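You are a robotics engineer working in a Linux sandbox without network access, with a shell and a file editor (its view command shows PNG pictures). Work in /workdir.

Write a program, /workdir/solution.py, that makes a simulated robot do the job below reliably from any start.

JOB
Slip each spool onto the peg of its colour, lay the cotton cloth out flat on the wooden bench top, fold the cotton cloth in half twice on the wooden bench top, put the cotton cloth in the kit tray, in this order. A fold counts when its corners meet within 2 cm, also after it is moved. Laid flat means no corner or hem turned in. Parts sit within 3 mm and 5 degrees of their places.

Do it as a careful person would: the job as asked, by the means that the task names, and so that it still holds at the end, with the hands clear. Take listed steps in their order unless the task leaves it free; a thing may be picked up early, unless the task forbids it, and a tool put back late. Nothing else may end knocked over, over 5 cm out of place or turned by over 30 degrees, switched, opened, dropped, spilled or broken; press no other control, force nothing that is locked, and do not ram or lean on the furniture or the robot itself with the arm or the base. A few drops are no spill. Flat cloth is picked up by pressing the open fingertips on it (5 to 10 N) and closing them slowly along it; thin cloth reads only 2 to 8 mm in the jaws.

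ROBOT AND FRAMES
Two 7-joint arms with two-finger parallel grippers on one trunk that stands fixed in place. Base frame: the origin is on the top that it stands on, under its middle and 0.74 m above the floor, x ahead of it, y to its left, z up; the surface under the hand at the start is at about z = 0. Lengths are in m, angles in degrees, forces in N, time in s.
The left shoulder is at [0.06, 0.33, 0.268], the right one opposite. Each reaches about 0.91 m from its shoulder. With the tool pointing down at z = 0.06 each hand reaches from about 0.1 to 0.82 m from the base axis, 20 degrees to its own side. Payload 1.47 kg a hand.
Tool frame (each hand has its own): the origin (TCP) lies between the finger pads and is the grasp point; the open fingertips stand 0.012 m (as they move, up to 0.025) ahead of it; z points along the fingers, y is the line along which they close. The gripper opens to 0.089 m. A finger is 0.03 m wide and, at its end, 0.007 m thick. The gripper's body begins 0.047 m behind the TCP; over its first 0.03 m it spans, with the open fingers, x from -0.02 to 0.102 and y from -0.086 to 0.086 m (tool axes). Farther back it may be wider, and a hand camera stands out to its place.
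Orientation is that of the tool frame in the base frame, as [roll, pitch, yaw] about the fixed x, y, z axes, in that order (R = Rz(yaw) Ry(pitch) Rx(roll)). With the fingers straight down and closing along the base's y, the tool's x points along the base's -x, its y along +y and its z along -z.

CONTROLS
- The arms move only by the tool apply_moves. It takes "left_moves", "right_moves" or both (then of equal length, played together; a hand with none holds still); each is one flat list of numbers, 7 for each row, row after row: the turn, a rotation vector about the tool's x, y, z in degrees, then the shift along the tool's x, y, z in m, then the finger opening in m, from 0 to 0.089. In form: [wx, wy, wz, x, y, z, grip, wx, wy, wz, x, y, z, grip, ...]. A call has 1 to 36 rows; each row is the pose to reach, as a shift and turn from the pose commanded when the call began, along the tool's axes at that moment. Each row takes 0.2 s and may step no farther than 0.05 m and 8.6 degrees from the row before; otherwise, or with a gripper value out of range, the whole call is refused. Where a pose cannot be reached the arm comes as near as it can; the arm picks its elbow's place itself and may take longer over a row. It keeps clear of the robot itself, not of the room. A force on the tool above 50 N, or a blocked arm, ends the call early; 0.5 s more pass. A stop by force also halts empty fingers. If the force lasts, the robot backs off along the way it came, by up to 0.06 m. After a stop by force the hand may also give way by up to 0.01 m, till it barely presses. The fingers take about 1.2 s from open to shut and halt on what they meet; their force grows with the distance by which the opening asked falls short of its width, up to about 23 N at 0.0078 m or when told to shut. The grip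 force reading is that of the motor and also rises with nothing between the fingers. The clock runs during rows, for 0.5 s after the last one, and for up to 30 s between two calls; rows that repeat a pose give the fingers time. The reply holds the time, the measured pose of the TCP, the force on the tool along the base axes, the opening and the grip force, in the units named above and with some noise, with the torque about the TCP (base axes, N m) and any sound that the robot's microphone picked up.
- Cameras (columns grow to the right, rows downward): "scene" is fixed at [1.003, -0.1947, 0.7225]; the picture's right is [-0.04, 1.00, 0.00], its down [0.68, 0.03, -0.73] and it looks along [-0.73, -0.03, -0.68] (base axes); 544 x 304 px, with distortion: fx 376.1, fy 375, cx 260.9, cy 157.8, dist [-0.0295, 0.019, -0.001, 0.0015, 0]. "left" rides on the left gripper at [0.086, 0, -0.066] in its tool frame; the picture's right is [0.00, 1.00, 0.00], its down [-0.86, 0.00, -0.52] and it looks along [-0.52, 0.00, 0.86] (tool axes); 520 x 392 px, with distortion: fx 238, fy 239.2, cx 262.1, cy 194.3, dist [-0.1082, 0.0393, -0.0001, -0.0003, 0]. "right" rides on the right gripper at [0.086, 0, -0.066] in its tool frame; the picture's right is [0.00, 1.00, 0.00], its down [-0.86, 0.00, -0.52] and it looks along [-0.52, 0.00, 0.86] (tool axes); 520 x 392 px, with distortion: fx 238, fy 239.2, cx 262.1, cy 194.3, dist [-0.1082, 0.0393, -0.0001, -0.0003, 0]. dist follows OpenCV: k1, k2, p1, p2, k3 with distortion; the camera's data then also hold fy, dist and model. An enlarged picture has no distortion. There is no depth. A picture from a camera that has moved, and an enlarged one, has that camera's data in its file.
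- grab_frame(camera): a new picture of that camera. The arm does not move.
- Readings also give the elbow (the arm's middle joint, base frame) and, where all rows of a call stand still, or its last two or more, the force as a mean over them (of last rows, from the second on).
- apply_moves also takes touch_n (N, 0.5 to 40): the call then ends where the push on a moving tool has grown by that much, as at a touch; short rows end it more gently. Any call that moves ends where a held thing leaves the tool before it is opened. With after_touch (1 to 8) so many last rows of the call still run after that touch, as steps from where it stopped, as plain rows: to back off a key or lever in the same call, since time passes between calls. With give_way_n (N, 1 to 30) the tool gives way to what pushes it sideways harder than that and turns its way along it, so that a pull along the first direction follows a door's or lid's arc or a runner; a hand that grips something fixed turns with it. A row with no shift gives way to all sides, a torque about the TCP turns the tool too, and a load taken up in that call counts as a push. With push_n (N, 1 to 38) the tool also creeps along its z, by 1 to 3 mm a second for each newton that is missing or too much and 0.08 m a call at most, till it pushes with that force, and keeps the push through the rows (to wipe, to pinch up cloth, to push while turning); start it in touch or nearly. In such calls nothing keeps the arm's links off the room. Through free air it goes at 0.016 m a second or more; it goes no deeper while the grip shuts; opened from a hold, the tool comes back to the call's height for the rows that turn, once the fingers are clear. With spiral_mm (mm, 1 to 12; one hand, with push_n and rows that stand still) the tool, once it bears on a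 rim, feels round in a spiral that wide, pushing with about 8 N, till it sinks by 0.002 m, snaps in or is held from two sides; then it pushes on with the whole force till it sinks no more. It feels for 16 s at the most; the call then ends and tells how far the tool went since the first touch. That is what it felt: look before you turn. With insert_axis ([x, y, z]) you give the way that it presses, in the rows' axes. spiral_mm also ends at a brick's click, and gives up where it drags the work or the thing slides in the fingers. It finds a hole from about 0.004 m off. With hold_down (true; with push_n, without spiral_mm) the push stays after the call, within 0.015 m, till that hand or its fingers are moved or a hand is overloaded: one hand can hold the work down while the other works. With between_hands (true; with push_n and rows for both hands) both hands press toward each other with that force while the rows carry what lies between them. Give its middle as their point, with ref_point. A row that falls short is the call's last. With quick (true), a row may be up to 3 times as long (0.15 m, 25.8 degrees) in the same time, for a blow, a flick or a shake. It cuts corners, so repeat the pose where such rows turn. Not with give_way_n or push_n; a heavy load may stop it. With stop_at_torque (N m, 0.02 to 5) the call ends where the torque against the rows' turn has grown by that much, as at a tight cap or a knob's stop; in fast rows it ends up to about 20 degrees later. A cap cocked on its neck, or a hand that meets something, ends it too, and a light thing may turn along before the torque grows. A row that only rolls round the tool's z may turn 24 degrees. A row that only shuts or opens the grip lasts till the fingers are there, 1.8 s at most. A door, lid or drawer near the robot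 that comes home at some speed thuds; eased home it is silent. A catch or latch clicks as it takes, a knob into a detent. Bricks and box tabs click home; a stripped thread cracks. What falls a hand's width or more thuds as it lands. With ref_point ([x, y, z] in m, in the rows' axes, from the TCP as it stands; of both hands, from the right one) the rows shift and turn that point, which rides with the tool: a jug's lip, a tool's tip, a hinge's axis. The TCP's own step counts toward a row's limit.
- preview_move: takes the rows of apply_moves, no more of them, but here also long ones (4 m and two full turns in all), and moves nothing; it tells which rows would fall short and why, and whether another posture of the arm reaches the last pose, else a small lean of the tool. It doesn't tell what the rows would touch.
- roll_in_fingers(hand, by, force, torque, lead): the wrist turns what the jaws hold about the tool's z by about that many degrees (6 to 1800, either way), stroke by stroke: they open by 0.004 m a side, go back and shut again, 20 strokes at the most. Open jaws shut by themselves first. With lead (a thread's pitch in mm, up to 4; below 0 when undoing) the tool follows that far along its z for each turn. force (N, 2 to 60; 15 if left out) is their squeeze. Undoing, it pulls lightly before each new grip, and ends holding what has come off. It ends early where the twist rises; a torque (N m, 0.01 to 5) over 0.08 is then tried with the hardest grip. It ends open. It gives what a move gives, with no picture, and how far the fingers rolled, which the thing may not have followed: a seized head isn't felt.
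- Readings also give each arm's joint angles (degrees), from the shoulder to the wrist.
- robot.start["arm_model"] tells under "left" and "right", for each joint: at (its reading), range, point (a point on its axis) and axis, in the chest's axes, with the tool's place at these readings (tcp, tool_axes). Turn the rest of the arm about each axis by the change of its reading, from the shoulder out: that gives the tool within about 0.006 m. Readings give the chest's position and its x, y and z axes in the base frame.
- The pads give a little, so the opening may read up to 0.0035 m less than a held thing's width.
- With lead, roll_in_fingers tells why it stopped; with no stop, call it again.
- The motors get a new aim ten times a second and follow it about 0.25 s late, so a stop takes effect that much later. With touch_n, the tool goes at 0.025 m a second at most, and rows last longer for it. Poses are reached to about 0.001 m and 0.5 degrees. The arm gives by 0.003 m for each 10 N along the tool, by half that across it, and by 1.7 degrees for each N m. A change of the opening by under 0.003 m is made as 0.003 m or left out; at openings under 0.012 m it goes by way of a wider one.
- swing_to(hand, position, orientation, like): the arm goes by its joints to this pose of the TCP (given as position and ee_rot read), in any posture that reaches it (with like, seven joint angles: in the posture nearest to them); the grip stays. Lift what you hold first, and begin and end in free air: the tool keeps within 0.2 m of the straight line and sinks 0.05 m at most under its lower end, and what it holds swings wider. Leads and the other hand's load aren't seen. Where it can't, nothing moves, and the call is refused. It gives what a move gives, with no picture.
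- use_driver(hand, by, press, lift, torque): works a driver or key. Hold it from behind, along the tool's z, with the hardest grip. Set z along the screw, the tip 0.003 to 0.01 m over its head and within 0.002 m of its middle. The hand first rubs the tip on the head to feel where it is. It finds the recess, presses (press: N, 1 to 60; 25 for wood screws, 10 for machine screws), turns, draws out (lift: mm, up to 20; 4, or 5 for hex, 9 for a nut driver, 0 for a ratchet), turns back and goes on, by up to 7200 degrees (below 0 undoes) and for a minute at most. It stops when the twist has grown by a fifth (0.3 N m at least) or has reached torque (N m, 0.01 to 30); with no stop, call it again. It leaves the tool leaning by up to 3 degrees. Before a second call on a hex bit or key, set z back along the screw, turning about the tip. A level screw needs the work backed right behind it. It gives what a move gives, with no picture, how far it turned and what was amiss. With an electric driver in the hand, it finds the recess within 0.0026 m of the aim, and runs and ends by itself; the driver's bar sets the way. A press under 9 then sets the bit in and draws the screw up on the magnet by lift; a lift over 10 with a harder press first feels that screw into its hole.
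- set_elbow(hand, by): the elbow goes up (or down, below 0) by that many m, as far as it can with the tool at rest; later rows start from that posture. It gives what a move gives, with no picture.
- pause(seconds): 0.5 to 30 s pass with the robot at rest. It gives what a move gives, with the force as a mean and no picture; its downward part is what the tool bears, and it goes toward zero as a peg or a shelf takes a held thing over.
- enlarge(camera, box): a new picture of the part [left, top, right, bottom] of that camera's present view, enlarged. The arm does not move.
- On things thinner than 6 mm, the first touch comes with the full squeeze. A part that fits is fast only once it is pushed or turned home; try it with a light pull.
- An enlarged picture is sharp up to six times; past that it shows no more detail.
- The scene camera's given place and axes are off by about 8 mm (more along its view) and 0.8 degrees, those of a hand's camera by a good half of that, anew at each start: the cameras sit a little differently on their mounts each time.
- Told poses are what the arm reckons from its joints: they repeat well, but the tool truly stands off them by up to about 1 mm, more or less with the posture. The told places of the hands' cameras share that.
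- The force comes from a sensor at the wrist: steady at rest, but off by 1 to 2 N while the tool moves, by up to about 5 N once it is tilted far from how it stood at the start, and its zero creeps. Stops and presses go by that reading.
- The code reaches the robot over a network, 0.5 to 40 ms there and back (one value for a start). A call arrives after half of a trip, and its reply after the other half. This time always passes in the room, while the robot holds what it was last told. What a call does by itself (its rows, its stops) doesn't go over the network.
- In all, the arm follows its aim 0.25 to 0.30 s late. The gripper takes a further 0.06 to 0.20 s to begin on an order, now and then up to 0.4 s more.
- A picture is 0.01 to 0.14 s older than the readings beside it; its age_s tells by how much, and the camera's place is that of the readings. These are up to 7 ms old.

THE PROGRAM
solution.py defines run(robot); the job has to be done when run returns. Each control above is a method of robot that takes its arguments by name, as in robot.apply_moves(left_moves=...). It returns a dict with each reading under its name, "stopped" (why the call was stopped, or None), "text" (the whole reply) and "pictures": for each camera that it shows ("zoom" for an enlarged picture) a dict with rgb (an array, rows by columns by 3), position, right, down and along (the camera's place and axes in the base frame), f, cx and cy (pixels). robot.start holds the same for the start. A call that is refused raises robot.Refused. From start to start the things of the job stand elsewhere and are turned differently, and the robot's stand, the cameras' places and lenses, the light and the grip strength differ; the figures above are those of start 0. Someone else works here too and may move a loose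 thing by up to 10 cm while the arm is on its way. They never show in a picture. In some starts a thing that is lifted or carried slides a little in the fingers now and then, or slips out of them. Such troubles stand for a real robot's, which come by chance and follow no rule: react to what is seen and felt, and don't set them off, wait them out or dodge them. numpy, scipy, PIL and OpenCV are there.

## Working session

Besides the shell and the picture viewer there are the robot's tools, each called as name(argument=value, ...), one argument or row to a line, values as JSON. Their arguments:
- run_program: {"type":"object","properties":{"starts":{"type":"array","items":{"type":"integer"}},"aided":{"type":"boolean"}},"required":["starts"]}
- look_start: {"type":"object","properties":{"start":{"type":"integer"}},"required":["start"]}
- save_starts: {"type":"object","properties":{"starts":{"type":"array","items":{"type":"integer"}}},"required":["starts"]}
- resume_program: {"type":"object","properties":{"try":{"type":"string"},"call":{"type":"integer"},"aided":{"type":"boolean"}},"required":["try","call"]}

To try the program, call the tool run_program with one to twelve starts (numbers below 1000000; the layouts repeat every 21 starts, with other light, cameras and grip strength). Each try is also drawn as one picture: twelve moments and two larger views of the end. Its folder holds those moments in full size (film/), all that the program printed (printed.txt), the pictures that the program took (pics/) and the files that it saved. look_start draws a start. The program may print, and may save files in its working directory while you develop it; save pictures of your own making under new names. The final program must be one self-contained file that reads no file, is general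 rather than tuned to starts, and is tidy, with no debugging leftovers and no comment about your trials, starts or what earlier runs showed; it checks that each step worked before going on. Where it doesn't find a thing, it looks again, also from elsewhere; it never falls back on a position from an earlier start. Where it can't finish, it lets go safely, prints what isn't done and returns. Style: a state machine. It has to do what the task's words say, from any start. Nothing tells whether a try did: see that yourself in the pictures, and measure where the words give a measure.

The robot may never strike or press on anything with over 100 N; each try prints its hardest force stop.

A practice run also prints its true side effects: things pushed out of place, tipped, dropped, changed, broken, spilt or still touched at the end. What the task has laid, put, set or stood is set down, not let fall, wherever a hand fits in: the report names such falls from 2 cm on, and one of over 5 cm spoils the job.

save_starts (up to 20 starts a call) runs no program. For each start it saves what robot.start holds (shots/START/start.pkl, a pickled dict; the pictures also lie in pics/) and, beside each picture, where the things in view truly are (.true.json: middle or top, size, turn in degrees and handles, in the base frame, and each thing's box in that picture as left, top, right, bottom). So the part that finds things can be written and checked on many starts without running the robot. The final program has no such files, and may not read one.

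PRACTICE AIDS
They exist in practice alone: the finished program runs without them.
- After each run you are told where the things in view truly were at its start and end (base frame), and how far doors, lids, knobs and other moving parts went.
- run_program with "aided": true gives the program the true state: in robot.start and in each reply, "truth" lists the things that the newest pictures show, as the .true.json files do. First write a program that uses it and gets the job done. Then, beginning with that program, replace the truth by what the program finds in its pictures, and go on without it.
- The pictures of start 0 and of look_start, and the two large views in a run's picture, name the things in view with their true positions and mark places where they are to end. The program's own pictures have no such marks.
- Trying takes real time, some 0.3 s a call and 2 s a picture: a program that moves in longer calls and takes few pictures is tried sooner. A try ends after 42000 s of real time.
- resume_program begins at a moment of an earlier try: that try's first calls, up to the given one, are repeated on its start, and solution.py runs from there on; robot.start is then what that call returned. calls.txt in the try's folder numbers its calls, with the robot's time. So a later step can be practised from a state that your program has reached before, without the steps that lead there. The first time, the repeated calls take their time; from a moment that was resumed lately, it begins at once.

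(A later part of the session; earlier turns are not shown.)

View /workdir/dev/v.png

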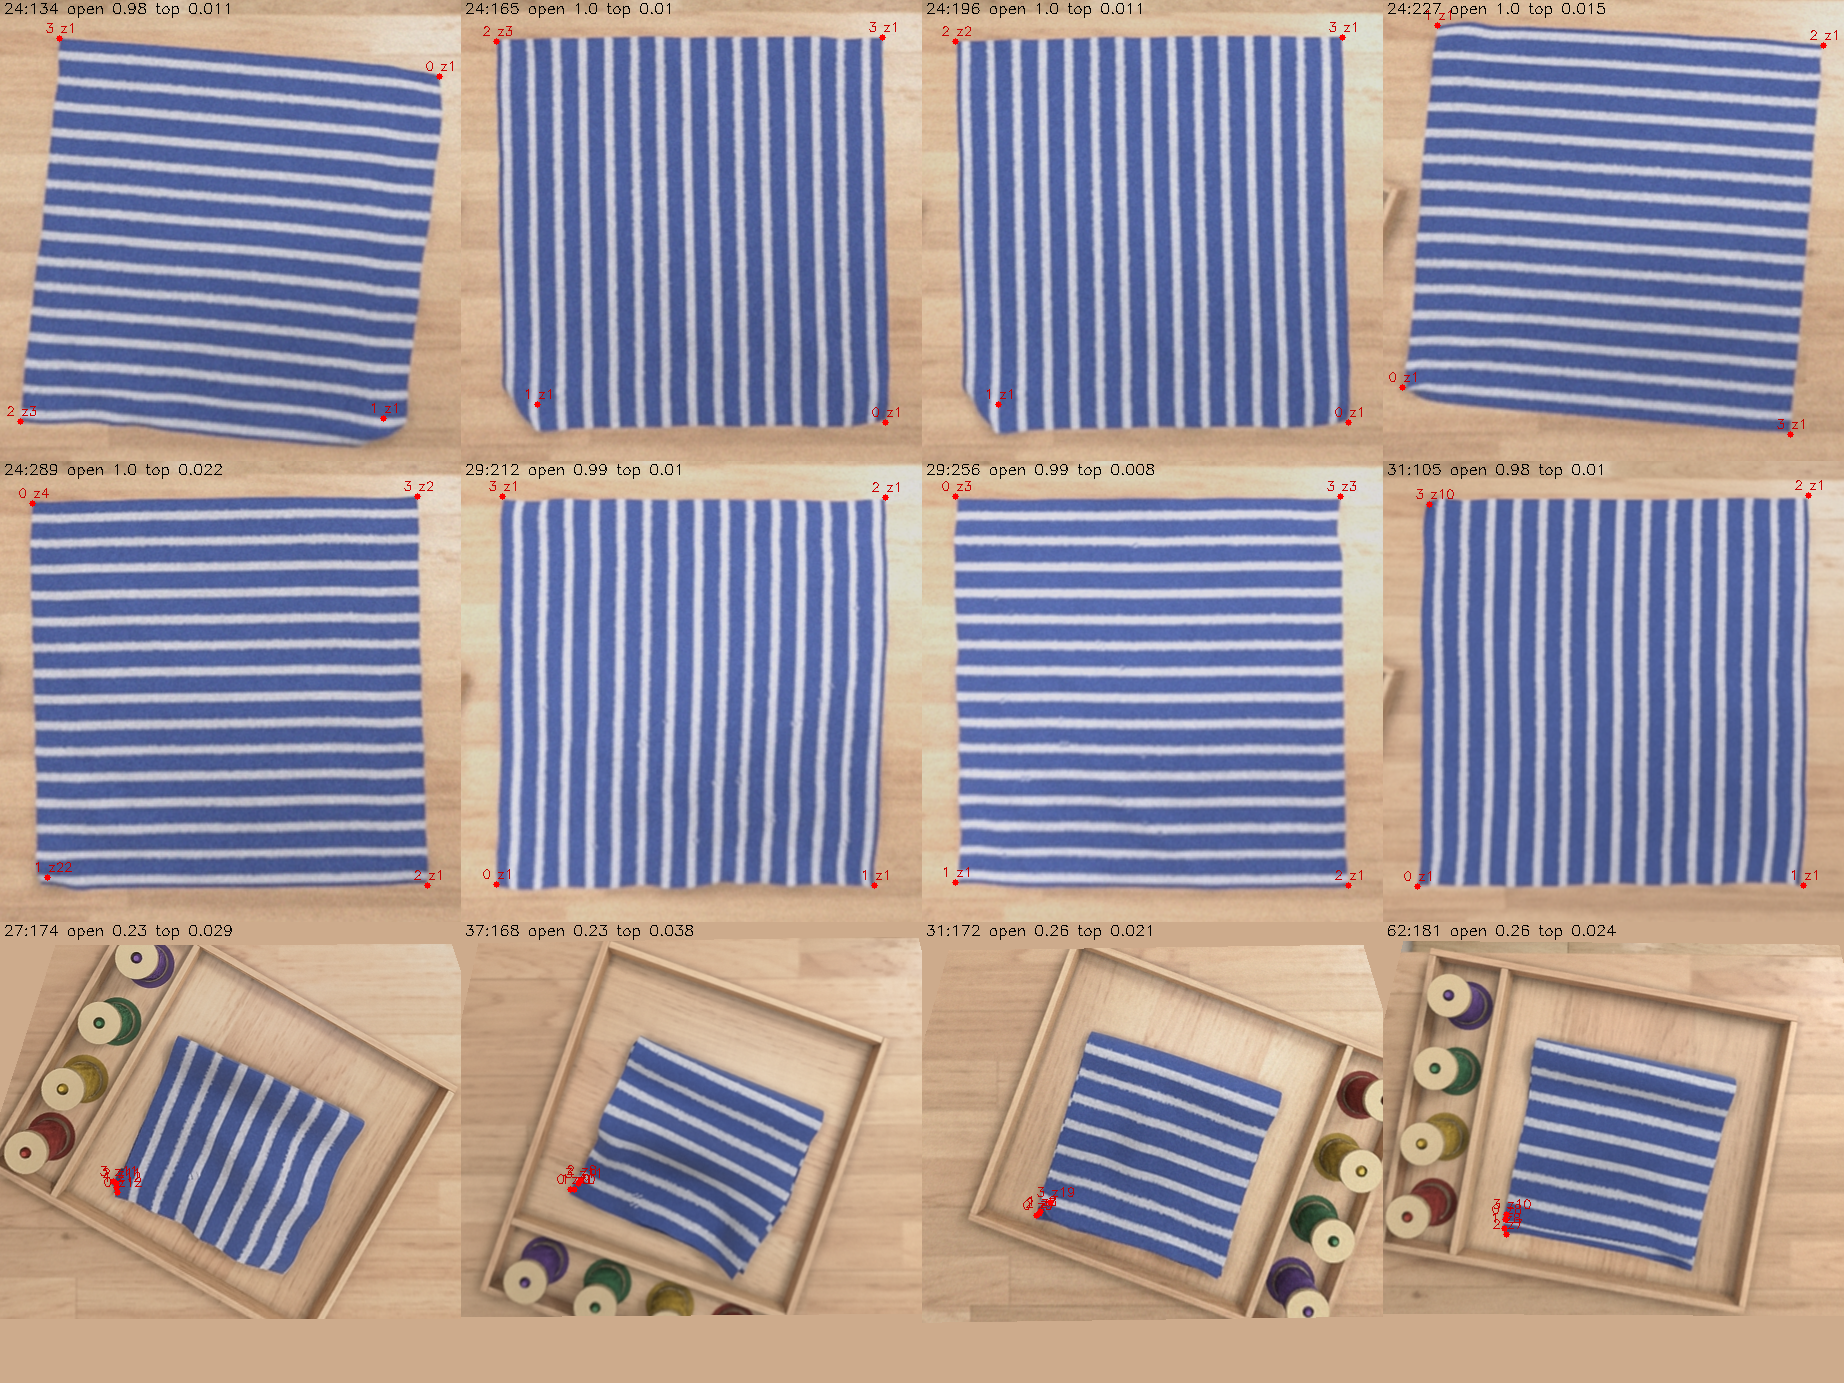

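```bash
cd /workdir; wc -l src/*.py
```

```text
  453 src/a_arms.py
  224 src/b_sight.py
  114 src/c_kit.py
  138 src/d_outline.py
  146 src/e_bench.py
   96 src/f_spools.py
  251 src/g_cloth.py
  253 src/h_folds.py
  122 src/i_job.py
 1797 total
```

```bash
cd /workdir; cat src/i_job.py
```

```text
# ---------------------------------------------------------------- the state machine

class Job:
    """Each state is a method that returns the name of the next state; a step with the cloth returns nothing and is followed by 'inspect'."""
    LIMITS = dict(survey=3, mount_spools=8, feel_edge=3, inspect=90, spread=20, haul=20, fold_once=6, bring_out=14, fold_twice=6,
                  turn_round=5, stow=5, finish=2)
    SHAPES = [((0.343, 0.38), (0.343, 0.38), 0.009), ((0.165, 0.186), (0.34, 0.372), 0.014), ((0.16, 0.19), (0.16, 0.192), 0.016)]

    def __init__(self, robot):
        self.rig = Rig(robot)
        self.place = Workplace(self.rig)
        self.fingers = Fingers(self.rig, self.place)
        self.spreading, self.brink = (part(self.rig, self.place, self.fingers) for part in (Spreading, Brink))
        self.folding, self.stowing = (part(self.rig, self.place, self.fingers, self.brink) for part in (Folding, Stowing))
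        self.visits = collections.Counter()
        self.cloth = self.corners = self.ends = None
        self.folds, self.failures, self.steps = 0, 0, []
        self.done = dict.fromkeys(('spools on their pegs', 'cloth folded twice', 'cloth in the tray'), False)

    def survey(self):
        self.place.survey(aside=0.03 * (self.visits['survey'] - 1))
        return 'mount_spools'

    def mount_spools(self):
        self.place.see_tray()
        tray = self.place.tray
        self.done['spools on their pegs'] = len(tray.filled) == len(tray.pegs)
        if self.done['spools on their pegs']:
            return 'feel_edge'
        if not tray.loose:
            raise Trouble('a spool is missing')
        spools = Spools(self.rig, self.place)
        while tray.loose:
            spools.mount(tray.loose.pop(0))
        return 'mount_spools'

    def feel_edge(self):
        self.place.feel_front()
        return 'inspect'

    def inspect(self):
        """Looks at the cloth, checks the step before and picks the next one."""
        self.cloth = self.place.see_cloth((0.25, 0.24, 0.17)[self.folds], 0 if self.spreading.laid else None)
        self.place.mind_tray()
        overhangs = self.cloth.outline[:, 0].max() > self.rig.front - 0.003
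        self.corners = self.cloth.rectangle(*self.SHAPES[self.folds], droop=0.02 * (overhangs and self.folds > 0))
        if self.corners is None or self.failures >= 3:
            self.folds, self.corners = 0, None
        self.done['cloth folded twice'] = self.folds == 2
        self.done['cloth in the tray'] = self.place.tray.holds(self.cloth.outline)
        if self.folds == 0:
            if overhangs and self.failures < 2 and self.steps[-2:] != ['haul'] * 2 and max(self.spreading.hauls(self.cloth).values()) > -0.03:
                return 'haul'
            return 'spread' if self.corners is None else 'fold_once'
        self.ends = self.brink.ends(self.corners, SIZE / self.folds)
        if self.folds == 2 and self.done['cloth in the tray']:
            return 'finish'
        if self.steps[-1] == 'fold_twice':
            return 'turn_round'
        if not self.brink.ready(self.ends[1]):
            return 'bring_out'
        return 'fold_twice' if self.folds == 1 else 'stow'

    def spread(self):
        self.spreading.spread(self.cloth, skip=self.failures % 3)

    def haul(self):
        self.spreading.haul(self.cloth)

    def fold_once(self):
        self.folding.first(self.corners)
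        self.folds = 1

    def bring_out(self):
        self.brink.bring(*self.ends)

    def fold_twice(self):
        self.folding.second(*self.ends)
        self.folds = 2

    def turn_round(self):
        self.stowing.turn_round(*self.ends)

    def stow(self):
        self.stowing.stow(self.ends[1])

    def finish(self):
        self.rig.reach({hand: self.place.parked(hand) for hand in HANDS})
        return 'end'

    def recover(self, state):
        """Lets go of what is held, and returns the state to go on with."""
        early = state in ('survey', 'mount_spools', 'feel_edge')
        with contextlib.suppress(Trouble):
            if early:
                self.rig.rise(HANDS, 0.13)
            else:
                self.failures += 1
                self.fingers.let_go(self.spreading.home())
        return state if early or state == 'finish' else 'inspect'

    def run(self):
        state = 'survey'
        while self.visits[state] < self.LIMITS.get(state, 0):
            self.visits[state] += 1
            try:
                following = getattr(self, state)()
                if following is None:
                    self.steps.append(state)
                    self.failures = 0
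                state = following or 'inspect'
            except Trouble as trouble:
                print(f'{state}: {trouble}')
                state = self.recover(state)
        missing = [part for part, done in self.done.items() if not done]
        print('Not done: ' + ', '.join(missing) if missing else 'The job is done.')


def run(robot):
    Job(robot).run()
```

```bash
cd /workdir; cat src/a_arms.py
```

```text
"""Spools onto their pegs; cloth laid flat, folded twice and put in the kit tray."""
import collections
import contextlib
import copy
import itertools

import cv2
import numpy as np
from scipy import ndimage, optimize, spatial
from scipy.spatial.transform import Rotation

HANDS = ('left', 'right')
SIDE = {'left': 1, 'right': -1}
OTHER = {'left': 'right', 'right': 'left'}
OPEN = 0.089
DOWN = np.diag([-1.0, 1.0, -1.0])


# ---------------------------------------------------------------- small geometry

def unit(v):
    v = np.asarray(v, float)
    return v / max(np.linalg.norm(v), 1e-12)


def perp(v):
    return np.array([-v[1], v[0]])


def bearing(v):
    return float(np.degrees(np.arctan2(v[1], v[0])))


def towards(angle):
    return np.array([np.cos(np.radians(angle)), np.sin(np.radians(angle))])


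def wrap(angle):
    return (angle + 180.0) % 360.0 - 180.0


def dist(a, b):
    return float(np.linalg.norm(np.asarray(a) - np.asarray(b)))


def turn_between(a, b):
    return float(np.degrees(np.arccos(np.clip((np.trace(a.T @ b) - 1) / 2, -1, 1))))


def tool_axes(yaw, lean_x=0.0, lean_y=0.0):
    """Fingers down, the hand camera looking towards `yaw`; then the fingers lean towards x and y."""
    lean, turn = Rotation.from_rotvec([[lean_y, -lean_x, 0], [0, 0, yaw]], degrees=True).as_matrix()
    return lean @ turn @ DOWN


def finger_reach(grip):
    """How far the fingertips stand ahead of the TCP at this opening."""
    return 0.0245 - 0.0125 * np.clip((grip - 0.035) / 0.054, 0, 1) ** 1.6


def fingertips(pose):
    """From the TCP to the middle between the fingertips, at the height of their lowest edge."""
    rot = tool_axes(*pose[3:6])
    return finger_reach(pose[6]) * rot[:, 2] - [0, 0, 0.012 * abs(rot[2, 0]) + (pose[6] / 2 + 0.006) * abs(rot[2, 1])]


def at_height(way, z, **more):
    return dict(way, tip=[*way['tip'][:2], z], **more)


class Trouble(Exception):
    """A step did not go as planned; the state machine looks again and decides anew."""


# ---------------------------------------------------------------- the arms

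class Arm:
    """Kinematics of one arm, and its shape as a set of balls."""
    LINKS = [.065, .065, .07, .055, .055, .055, .065, .06, .05, .05, .05, .055, .05, .06]
    BODY = np.array([[0, 0, -.19, .048], [0, .04, -.165, .028], [0, .018, -.135, .04], [0, -.018, -.135, .04], [0, .022, -.09, .034],
                     [0, -.022, -.09, .034], [-.028, 0, -.11, .034], [.093, 0, -.073, .025], [.06, 0, -.1, .022]])
    FINGERS = np.array([[i * x, j * y, z, r] for i in (1, -1) for j in (1, -1)
                        for x, y, z, r in ((.009, .003, -.006, .009), (.008, .008, -.02, .012), (.004, .014, -.038, .016), (.001, .02, -.06, .022))])
    RADII = np.r_[LINKS, BODY[:, 3], FINGERS[:, 3]]
    HAND, PALM = slice(14, None), slice(14, 23)
    LENGTH = 0.247
    WRIST_BEND = -8, 124

    def __init__(self, hand, model, chest):
        self.hand = hand
        self.at = np.array(model['at'])
        self.low, self.high = np.array(model['range']).T
        self.axis = np.array([unit(a) for a in model['axis']])
        self.point = np.array(model['point']) + chest
        self.tcp = np.array(model['tcp']) + chest
        self.tool = Rotation.from_matrix(np.array(model['tool_axes']).T).as_matrix()
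        self.base = self.point[0, :2]

    def forward(self, q):
        turns = Rotation.from_rotvec(self.axis * (q - self.at)[:, None], degrees=True).as_matrix()
        rot, shift, points, axes = np.eye(3), np.zeros(3), [], []
        for turn, axis, point in zip(turns, self.axis, self.point):
            points.append(rot @ point + shift)
            axes.append(rot @ axis)
            shift = shift + rot @ (point - turn @ point)
            rot = rot @ turn
        return np.array(points), np.array(axes), rot @ self.tcp + shift, rot @ self.tool

    def inverse(self, q, position, rot, steps=12, free=1.0):
        """The joints that reach the pose with the least motion from q, or None. `free` is zero for joints that are to stay."""
        q = np.array(q, float)
        for _ in range(steps):
            points, axes, here, now = self.forward(q)
            error = np.r_[position - here, 0.3 * Rotation.from_matrix(rot @ now.T).as_rotvec()]
            if np.linalg.norm(error) < 5e-4:
                return q
            jac = np.vstack([np.cross(axes, position - points).T, 0.3 * axes.T]) * free
            step = np.degrees(jac.T @ np.linalg.solve(jac @ jac.T + 1e-5 * np.eye(6), error))
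            q += step * min(1.0, 20 / np.abs(step).max())
        return None

    def excess(self, q, margin=True):
        """How far each joint is outside its range; with a margin, outside the range in which it moves easily."""
        low, high = self.low + 4 * margin, self.high - 4 * margin
        if margin:
            low[5], high[5] = self.WRIST_BEND
        return np.maximum(low - q, q - high)

    def balls(self, q, grip):
        points, axes, tcp, rot = self.forward(q)
        shoulder, upper, elbow, wrist = points[0], points[2], points[3], points[4]
        bend = wrist + axes[4] * ((elbow - wrist) @ axes[4])
        top = tcp + rot[:, 2] * ((wrist - tcp) @ rot[:, 2])
        links = [shoulder * [1, 1, 0.2], shoulder * [1, 1, 0.6], shoulder,
                 0.67 * shoulder + 0.33 * upper, 0.33 * shoulder + 0.67 * upper, upper, elbow, bend,
                 0.75 * bend + 0.25 * wrist, 0.5 * (bend + wrist), 0.25 * bend + 0.75 * wrist, wrist, top,
                 elbow + 0.09 * SIDE[self.hand] * axes[3]]
        fingers = self.FINGERS[:, :3] + np.sign(self.FINGERS[:, :3]) * [0, grip / 2, 0] + [0, 0, finger_reach(grip)]
        hand = np.vstack([self.BODY[:, :3] * [1, SIDE[self.hand], 1], fingers])
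        return np.vstack([links, tcp + hand @ rot.T])

    def azimuth(self, position):
        return bearing(position[:2] - self.base)

    def ease(self, pose, recline):
        """Leans the tool so that the arm is not stretched out, nor its upper part reclined by more than this."""
        pose = pose.copy()
        for _ in range(30):
            along = tool_axes(*pose[3:6])[:, 2]
            top = pose[:3] - self.LENGTH * along - self.point[0]
            out = unit(top[:2])
            wrist = np.array([np.linalg.norm(top[:2]), top[2]]) - 0.076 * unit([-along[2], along[:2] @ out])
            span = np.linalg.norm(wrist)
            opening = np.arccos(np.clip((span ** 2 - 0.0347) / (0.5954 * span), -1, 1))
            back = np.degrees(np.arctan2(wrist[1], wrist[0]) + opening) - 79.8
            if span > 0.632:
                pose[4:6] += 2 * out
            elif back > recline or span < 0.146:
                pose[4:6] -= 2 * out
            else:
                break
        return pose


class Rig:
    """Moves the two arms through waypoints, after playing each path through on the arm model.

    A pose is [x, y, z, yaw, lean_x, lean_y, opening]. A waypoint is a dict of what changes:
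    p (place), tip (place of the fingertips), z, by (shift), yaw, lean, grip; rows and step slow it down; ease lets the tool lean.
    """
    REAR_LIMIT = -0.175
    RACK_FRONT = 0.08
    ELBOW_SWAY = 0.14
    SWING_HEIGHT = 0.16
    POLE = np.array([[0.0, 0.0, z, r] for z, r in [(.04, .06), (.1, .06)] + [(z, .03) for z in np.arange(.15, .9, .04)]])

    def __init__(self, robot):
        self.robot = robot
        self.now = robot.start
        chest = np.array(self.now['chest position'])
        self.arm = {h: Arm(h, self.now['arm_model'][h], chest) for h in HANDS}
        self.grip = {h: min(self.width(h), OPEN) for h in HANDS}
        self.front, self.right_edge = 0.75, -0.47
        self.things = self.POLE
        self.barred = []

    def call(self, control, **arguments):
        try:
            reply = getattr(self.robot, control)(**arguments)
        except self.robot.Refused as refusal:
            raise Trouble(f'{control} was refused: {refusal}')
        if 'left_position' in reply:
            self.now = reply
        return reply

    def position(self, hand):
        return np.array(self.now[hand + '_position'], float)

    def axes(self, hand):
        return Rotation.from_euler('xyz', self.now[hand + '_ee_rot'], degrees=True).as_matrix()

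    def joints(self, hand):
        return np.array(self.now[hand + '_joint angles'], float)

    def width(self, hand):
        return self.now[hand + '_width']

    def empty(self, hand):
        """Whether the fingers are shut on nothing."""
        return self.grip[hand] < 0.004 and self.width(hand) < 0.001

    def pose(self, hand):
        rot = self.axes(hand)
        lean = unit(rot[:2, 2]) * np.degrees(np.arccos(np.clip(-rot[2, 2], -1, 1)))
        upright = DOWN @ tool_axes(0, *lean).T @ rot @ DOWN
        return np.array([*self.position(hand), bearing(upright[:, 0]), *lean, self.grip[hand]])

    def state(self):
        return {h: (self.pose(h), self.joints(h)) for h in HANDS}

    def _next_pose(self, hand, pose, way, recline):
        arm, goal = self.arm[hand], pose.copy()
        aim = np.add(way.get('p', way.get('tip', goal[:3])), way.get('by', 0.0))
        aim[2] = way.get('z', aim[2])
        goal[4:6] = way.get('lean', goal[4:6])
        goal[6] = way.get('grip', goal[6])
        goal[3] += wrap(way.get('yaw', goal[3]) - goal[3])
        for _ in range(2 if way.get('ease') else 0):
            goal[:3] = aim - ('tip' in way) * fingertips(goal)
            goal = arm.ease(goal, recline)
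        goal[:3] = aim - ('tip' in way) * fingertips(goal)
        return goal

    def pose_at(self, hand, way, recline=29):
        """The pose at a waypoint, whatever the pose before it."""
        return self._next_pose(hand, np.r_[self.pose(hand)[:4], 0, 0, self.grip[hand]], way, recline)

    def gap(self, balls):
        """How far the arms are from each other, from the bench and what stands on it, from the wall and rack behind, and from swaying out."""
        radii = Arm.RADII
        apart = spatial.distance.cdist(balls['left'], balls['right']) - radii[:, None] - radii - 0.012
        apart[Arm.HAND, Arm.HAND] += 0.012
        gaps = [apart.min()]
        beside = np.maximum(balls['right'][:, :2] - [self.RACK_FRONT, self.right_edge - 0.015], 0)
        gaps.append((np.linalg.norm(beside, axis=1) - radii).min())
        for own in balls.values():
            gaps.append((own[:, 0] - radii).min() - self.REAR_LIMIT)
            gaps.append((np.linalg.norm(np.maximum(own[Arm.PALM, ::2] - [self.front, 0], 0), axis=1) - radii[Arm.PALM]).min())
            gaps.append(self.ELBOW_SWAY - abs((own[5, :2] - own[2, :2]) @ perp(unit(own[11, :2] - own[2, :2]))))
            gaps.append((spatial.distance.cdist(own, self.things[:, :3]) - radii[:, None] - self.things[:, 3]).min())
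            gaps.append((np.linalg.norm(own[Arm.HAND, None] - own[:3], axis=2) - radii[Arm.HAND, None] - radii[:3]).min() + 0.015)
        return min(gaps)

    def plan(self, ways, state=None, margin=True):
        """Rows for the hands and the state after them, or None if the path cannot be followed safely.

        Paths are chosen with a margin, so that small errors in the state do not bar them later.
        """
        ways = {h: [w] if isinstance(w, dict) else w for h, w in ways.items()}
        eased = any(way.get('ease') for own in ways.values() for way in own)
        for recline in (29, 21, 12) if eased else (29,):
            planned = self._play(ways, dict(state or self.state()), recline, margin)
            if planned:
                return planned
        return None

    def _play(self, ways, state, recline, margin, step=0.047, turn=7.7):
        balls = {h: self.arm[h].balls(state[h][1], state[h][0][6]) for h in HANDS}
        least = min(0.0, self.gap(balls) - 0.004) - (0 if margin else 0.008)
        slack = {h: np.maximum(self.arm[h].excess(state[h][1], margin) + 2, 0) for h in ways}
        rows = {h: [] for h in ways}
        for index in range(max(map(len, ways.values()))):
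            legs, count = {}, 1
            for hand, own in ways.items():
                way = own[index] if index < len(own) else {}
                pose = state[hand][0]
                change = self._next_pose(hand, pose, way, recline) - pose
                swept = 10 * turn_between(*(tool_axes(*(pose + t * change)[3:6]) for t in (0.45, 0.55)))
                count = max(count, way.get('rows', 1), int(np.ceil(swept / turn)),
                            int(np.ceil(np.linalg.norm(change[:3]) / way.get('step', step))))
                legs[hand] = pose, change
            for k in range(1, count + 1):
                for hand, (pose, change) in legs.items():
                    row = pose + change * k / count
                    rows[hand].append(row)
                    if k % 2 == 0 or k == count:
                        q = self.arm[hand].inverse(state[hand][1], row[:3], tool_axes(*row[3:6]))
                        if q is None or np.any(self.arm[hand].excess(q, margin) > slack[hand]):
                            return None
                        state[hand] = row, q
                        balls[hand] = self.arm[hand].balls(q, row[6])
                if (k % 2 == 0 or k == count) and self.gap(balls) < least:
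                    return None
        return rows, state

    def can(self, *stages, state=None):
        """The state after these stages of waypoints, or None."""
        state = state or self.state()
        for ways in stages:
            planned = self.plan(ways, state)
            if planned is None:
                return None
            state = planned[1]
        return state

    def move(self, ways, **options):
        """Follows the waypoints, going on if a thing reported lost is still held. Returns why the motion was stopped, or None."""
        planned = self.plan(ways) or self.plan(ways, margin=False)
        if planned is None:
            raise Trouble('no safe path')
        rows, alarms = {hand: np.array(own) for hand, own in planned[0].items()}, 0
        while any(map(len, rows.values())):
            stopped, done = self._send({hand: own[:36] for hand, own in rows.items()}, options), 36
            if stopped:
                alarms += 1
                if 'left the tool' not in stopped or alarms > 3 or any(map(self.empty, rows)):
                    return stopped
                done = sum(np.linalg.norm(own[:36, :3] - self.position(hand), axis=1) for hand, own in rows.items()).argmin()
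            rows = {hand: own[done:] for hand, own in rows.items()}
        return None

    def _send(self, rows, options):
        moves = {}
        for hand, own in rows.items():
            rot, here, flat = self.axes(hand), self.position(hand), []
            for row in own:
                flat += [*Rotation.from_matrix(rot.T @ tool_axes(*row[3:6])).as_rotvec(degrees=True),
                         *(rot.T @ (row[:3] - here)), np.clip(row[6], 0, OPEN)]
            moves[hand + '_moves'] = [round(float(x), 5) for x in flat]
        stopped = self.call('apply_moves', **moves, **options)['stopped']
        for hand, own in rows.items():
            self.grip[hand] = min(self.width(hand), OPEN) if stopped and own[-1][6] > 0.01 else own[-1][6]
        if not stopped and 'push_n' not in options and any(dist(self.position(hand), own[-1][:3]) > 0.015 for hand, own in rows.items()):
            return 'the arm fell short'
        return stopped

    def go(self, ways, **options):
        stopped = self.move(ways, **options)
        if stopped:
            raise Trouble(stopped)

    def open(self, hands, grip):
        self._send({hand: np.array([[*self.pose(hand)[:6], grip]] * 2) for hand in hands}, {})

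    def posture(self, hand, pose):
        """Joints for the pose with the elbow up, or None."""
        arm = self.arm[hand]
        wrist = pose[:3] - Arm.LENGTH * tool_axes(*pose[3:6])[:, 2]
        azimuth = arm.azimuth(wrist)
        q = [-SIDE[hand] * azimuth, -15, 0, 125, 0, 65, 0]
        for share in np.linspace(1, 0, 1 + int(np.linalg.norm(pose[4:6]) / 25), endpoint=False)[::-1]:
            rot = tool_axes(azimuth + 180, *(share * pose[4:6]))
            q = arm.inverse(q, wrist + Arm.LENGTH * rot[:, 2], rot, steps=25, free=np.arange(7) != 2)
            if q is None:
                return None
        q[6] = wrap(q[6] + SIDE[hand] * (pose[3] - azimuth - 180))
        return q if np.all(arm.excess(q) < 0) else None

    def gap_in(self, state):
        return self.gap({h: self.arm[h].balls(q, pose[6]) for h, (pose, q) in state.items()})

    def stance(self, ways, spare=0.0):
        """The state with the hands at these waypoints and the elbows up, or None if that is not safe."""
        for recline in (29, 21, 12) if any(way.get('ease') for way in ways.values()) else (29,):
            state = self.state()
            for hand, way in ways.items():
                pose = self.pose_at(hand, way, recline)
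                state[hand] = pose, self.posture(hand, pose)
            if all(q is not None for _, q in state.values()) and self.gap_in(state) >= spare:
                return state
        return None

    def _swung(self, swings, state):
        """The state after these swings, given as (hand, pose, joints), or None if one of them is not safe."""
        state = dict(state)
        least = min(0.0, self.gap_in(state) - 0.004)
        for hand, pose, last in swings:
            if any(hand == other and np.abs(last - q).max() < 4 for other, q in self.barred):
                return None
            first = state[hand][1]
            for share in np.linspace(0.1, 1, 10):
                state[hand] = pose, first + share * (last - first)
                if self.gap_in(state) < least:
                    return None
        return state

    def swing(self, hand, pose, q):
        """Returns whether the robot found a way there; where it did not, it is not asked again."""
        orientation = Rotation.from_matrix(tool_axes(*pose[3:6])).as_euler('xyz', degrees=True)
        try:
            reply = self.call('swing_to', hand=hand, position=pose[:3].tolist(), orientation=orientation.tolist(), like=q.tolist())
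        except Trouble:
            self.barred.append((hand, q))
            return False
        if reply['stopped']:
            raise Trouble(reply['stopped'])
        return True

    def _lifts(self, hands, z):
        """Stages that take those of the hands up that are lower than z, and the state after them."""
        stages, state = [], self.state()
        for hand in hands:
            if state[hand][0][2] < z - 0.01:
                outward = 0.04 * towards(self.arm[hand].azimuth(state[hand][0]))
                for more in ({}, dict(lean=(0, 0)), dict(by=[*-outward, 0]), dict(by=[*outward, 0])):
                    stage = {hand: dict(z=z, ease=True, **more)}
                    after = self.can(stage, state=state)
                    if after:
                        stages, state = stages + [stage], after
                        break
        return stages, state

    def rise(self, hands, z):
        for stage in self._lifts(hands, z)[0]:
            self.go(stage)

    def reach(self, ways, *stages):
        """Takes empty hands through free air to these waypoints, elbows up, if the stages can follow. Returns whether it did."""
        goal = self.stance(ways)
        if not goal or not self.can(*stages, state=goal):
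            return False
        final = {h: dict(p=goal[h][0][:3], yaw=goal[h][0][3], lean=goal[h][0][4:6], grip=goal[h][0][6]) for h in ways}
        after = self.can(final)
        if not (after and all(np.abs(after[h][1] - goal[h][1]).max() < 14 for h in ways) and self.can(*stages, state=after)):
            route = self._route(final, stages)
            if route is None:
                return False
            self.rise(final, self.SWING_HEIGHT)
            if not all(self.swing(*swing) for swing in route):
                return self.reach(ways, *stages)
        final = {h: way for h, way in final.items() if dist(self.position(h), way['p']) > 0.003 or abs(self.grip[h] - way['grip']) > 0.002
                 or turn_between(self.axes(h), tool_axes(way['yaw'], *way['lean'])) > 2}
        if final:
            self.go(final)
        return True

    def _route(self, final, stages):
        """Swings that end near these waypoints, if need be by way of a roomy pose in front of the arm, or None."""
        state = self._lifts(final, self.SWING_HEIGHT)[1]
        roomy = {h: np.array([0.52, 0.33 * SIDE[h], 0.28, 180, 0, 0, self.grip[h]]) for h in final}
        for back in (0.0, 0.06, -0.06):
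            near = self.stance({h: dict(way, by=[*(-back * towards(self.arm[h].azimuth(way['p']))), 0], z=max(way['p'][2], self.SWING_HEIGHT),
                                        ease=way['p'][2] < self.SWING_HEIGHT) for h, way in final.items()})
            if not near or not self.can(final, *stages, state=near):
                continue
            moving = [h for h in final if np.abs(state[h][1] - near[h][1]).max() > 3]
            moving.sort(key=lambda h: -dist(near[h][0][:2], self.arm[OTHER[h]].base))
            for count, order in itertools.product(range(len(moving) + 1), itertools.permutations(moving)):
                for detour in itertools.permutations(moving, count):
                    route = [(h, roomy[h], self.posture(h, roomy[h])) for h in detour] + [(h, *near[h]) for h in order]
                    if self._swung(route, state):
                        return route
        return None
```

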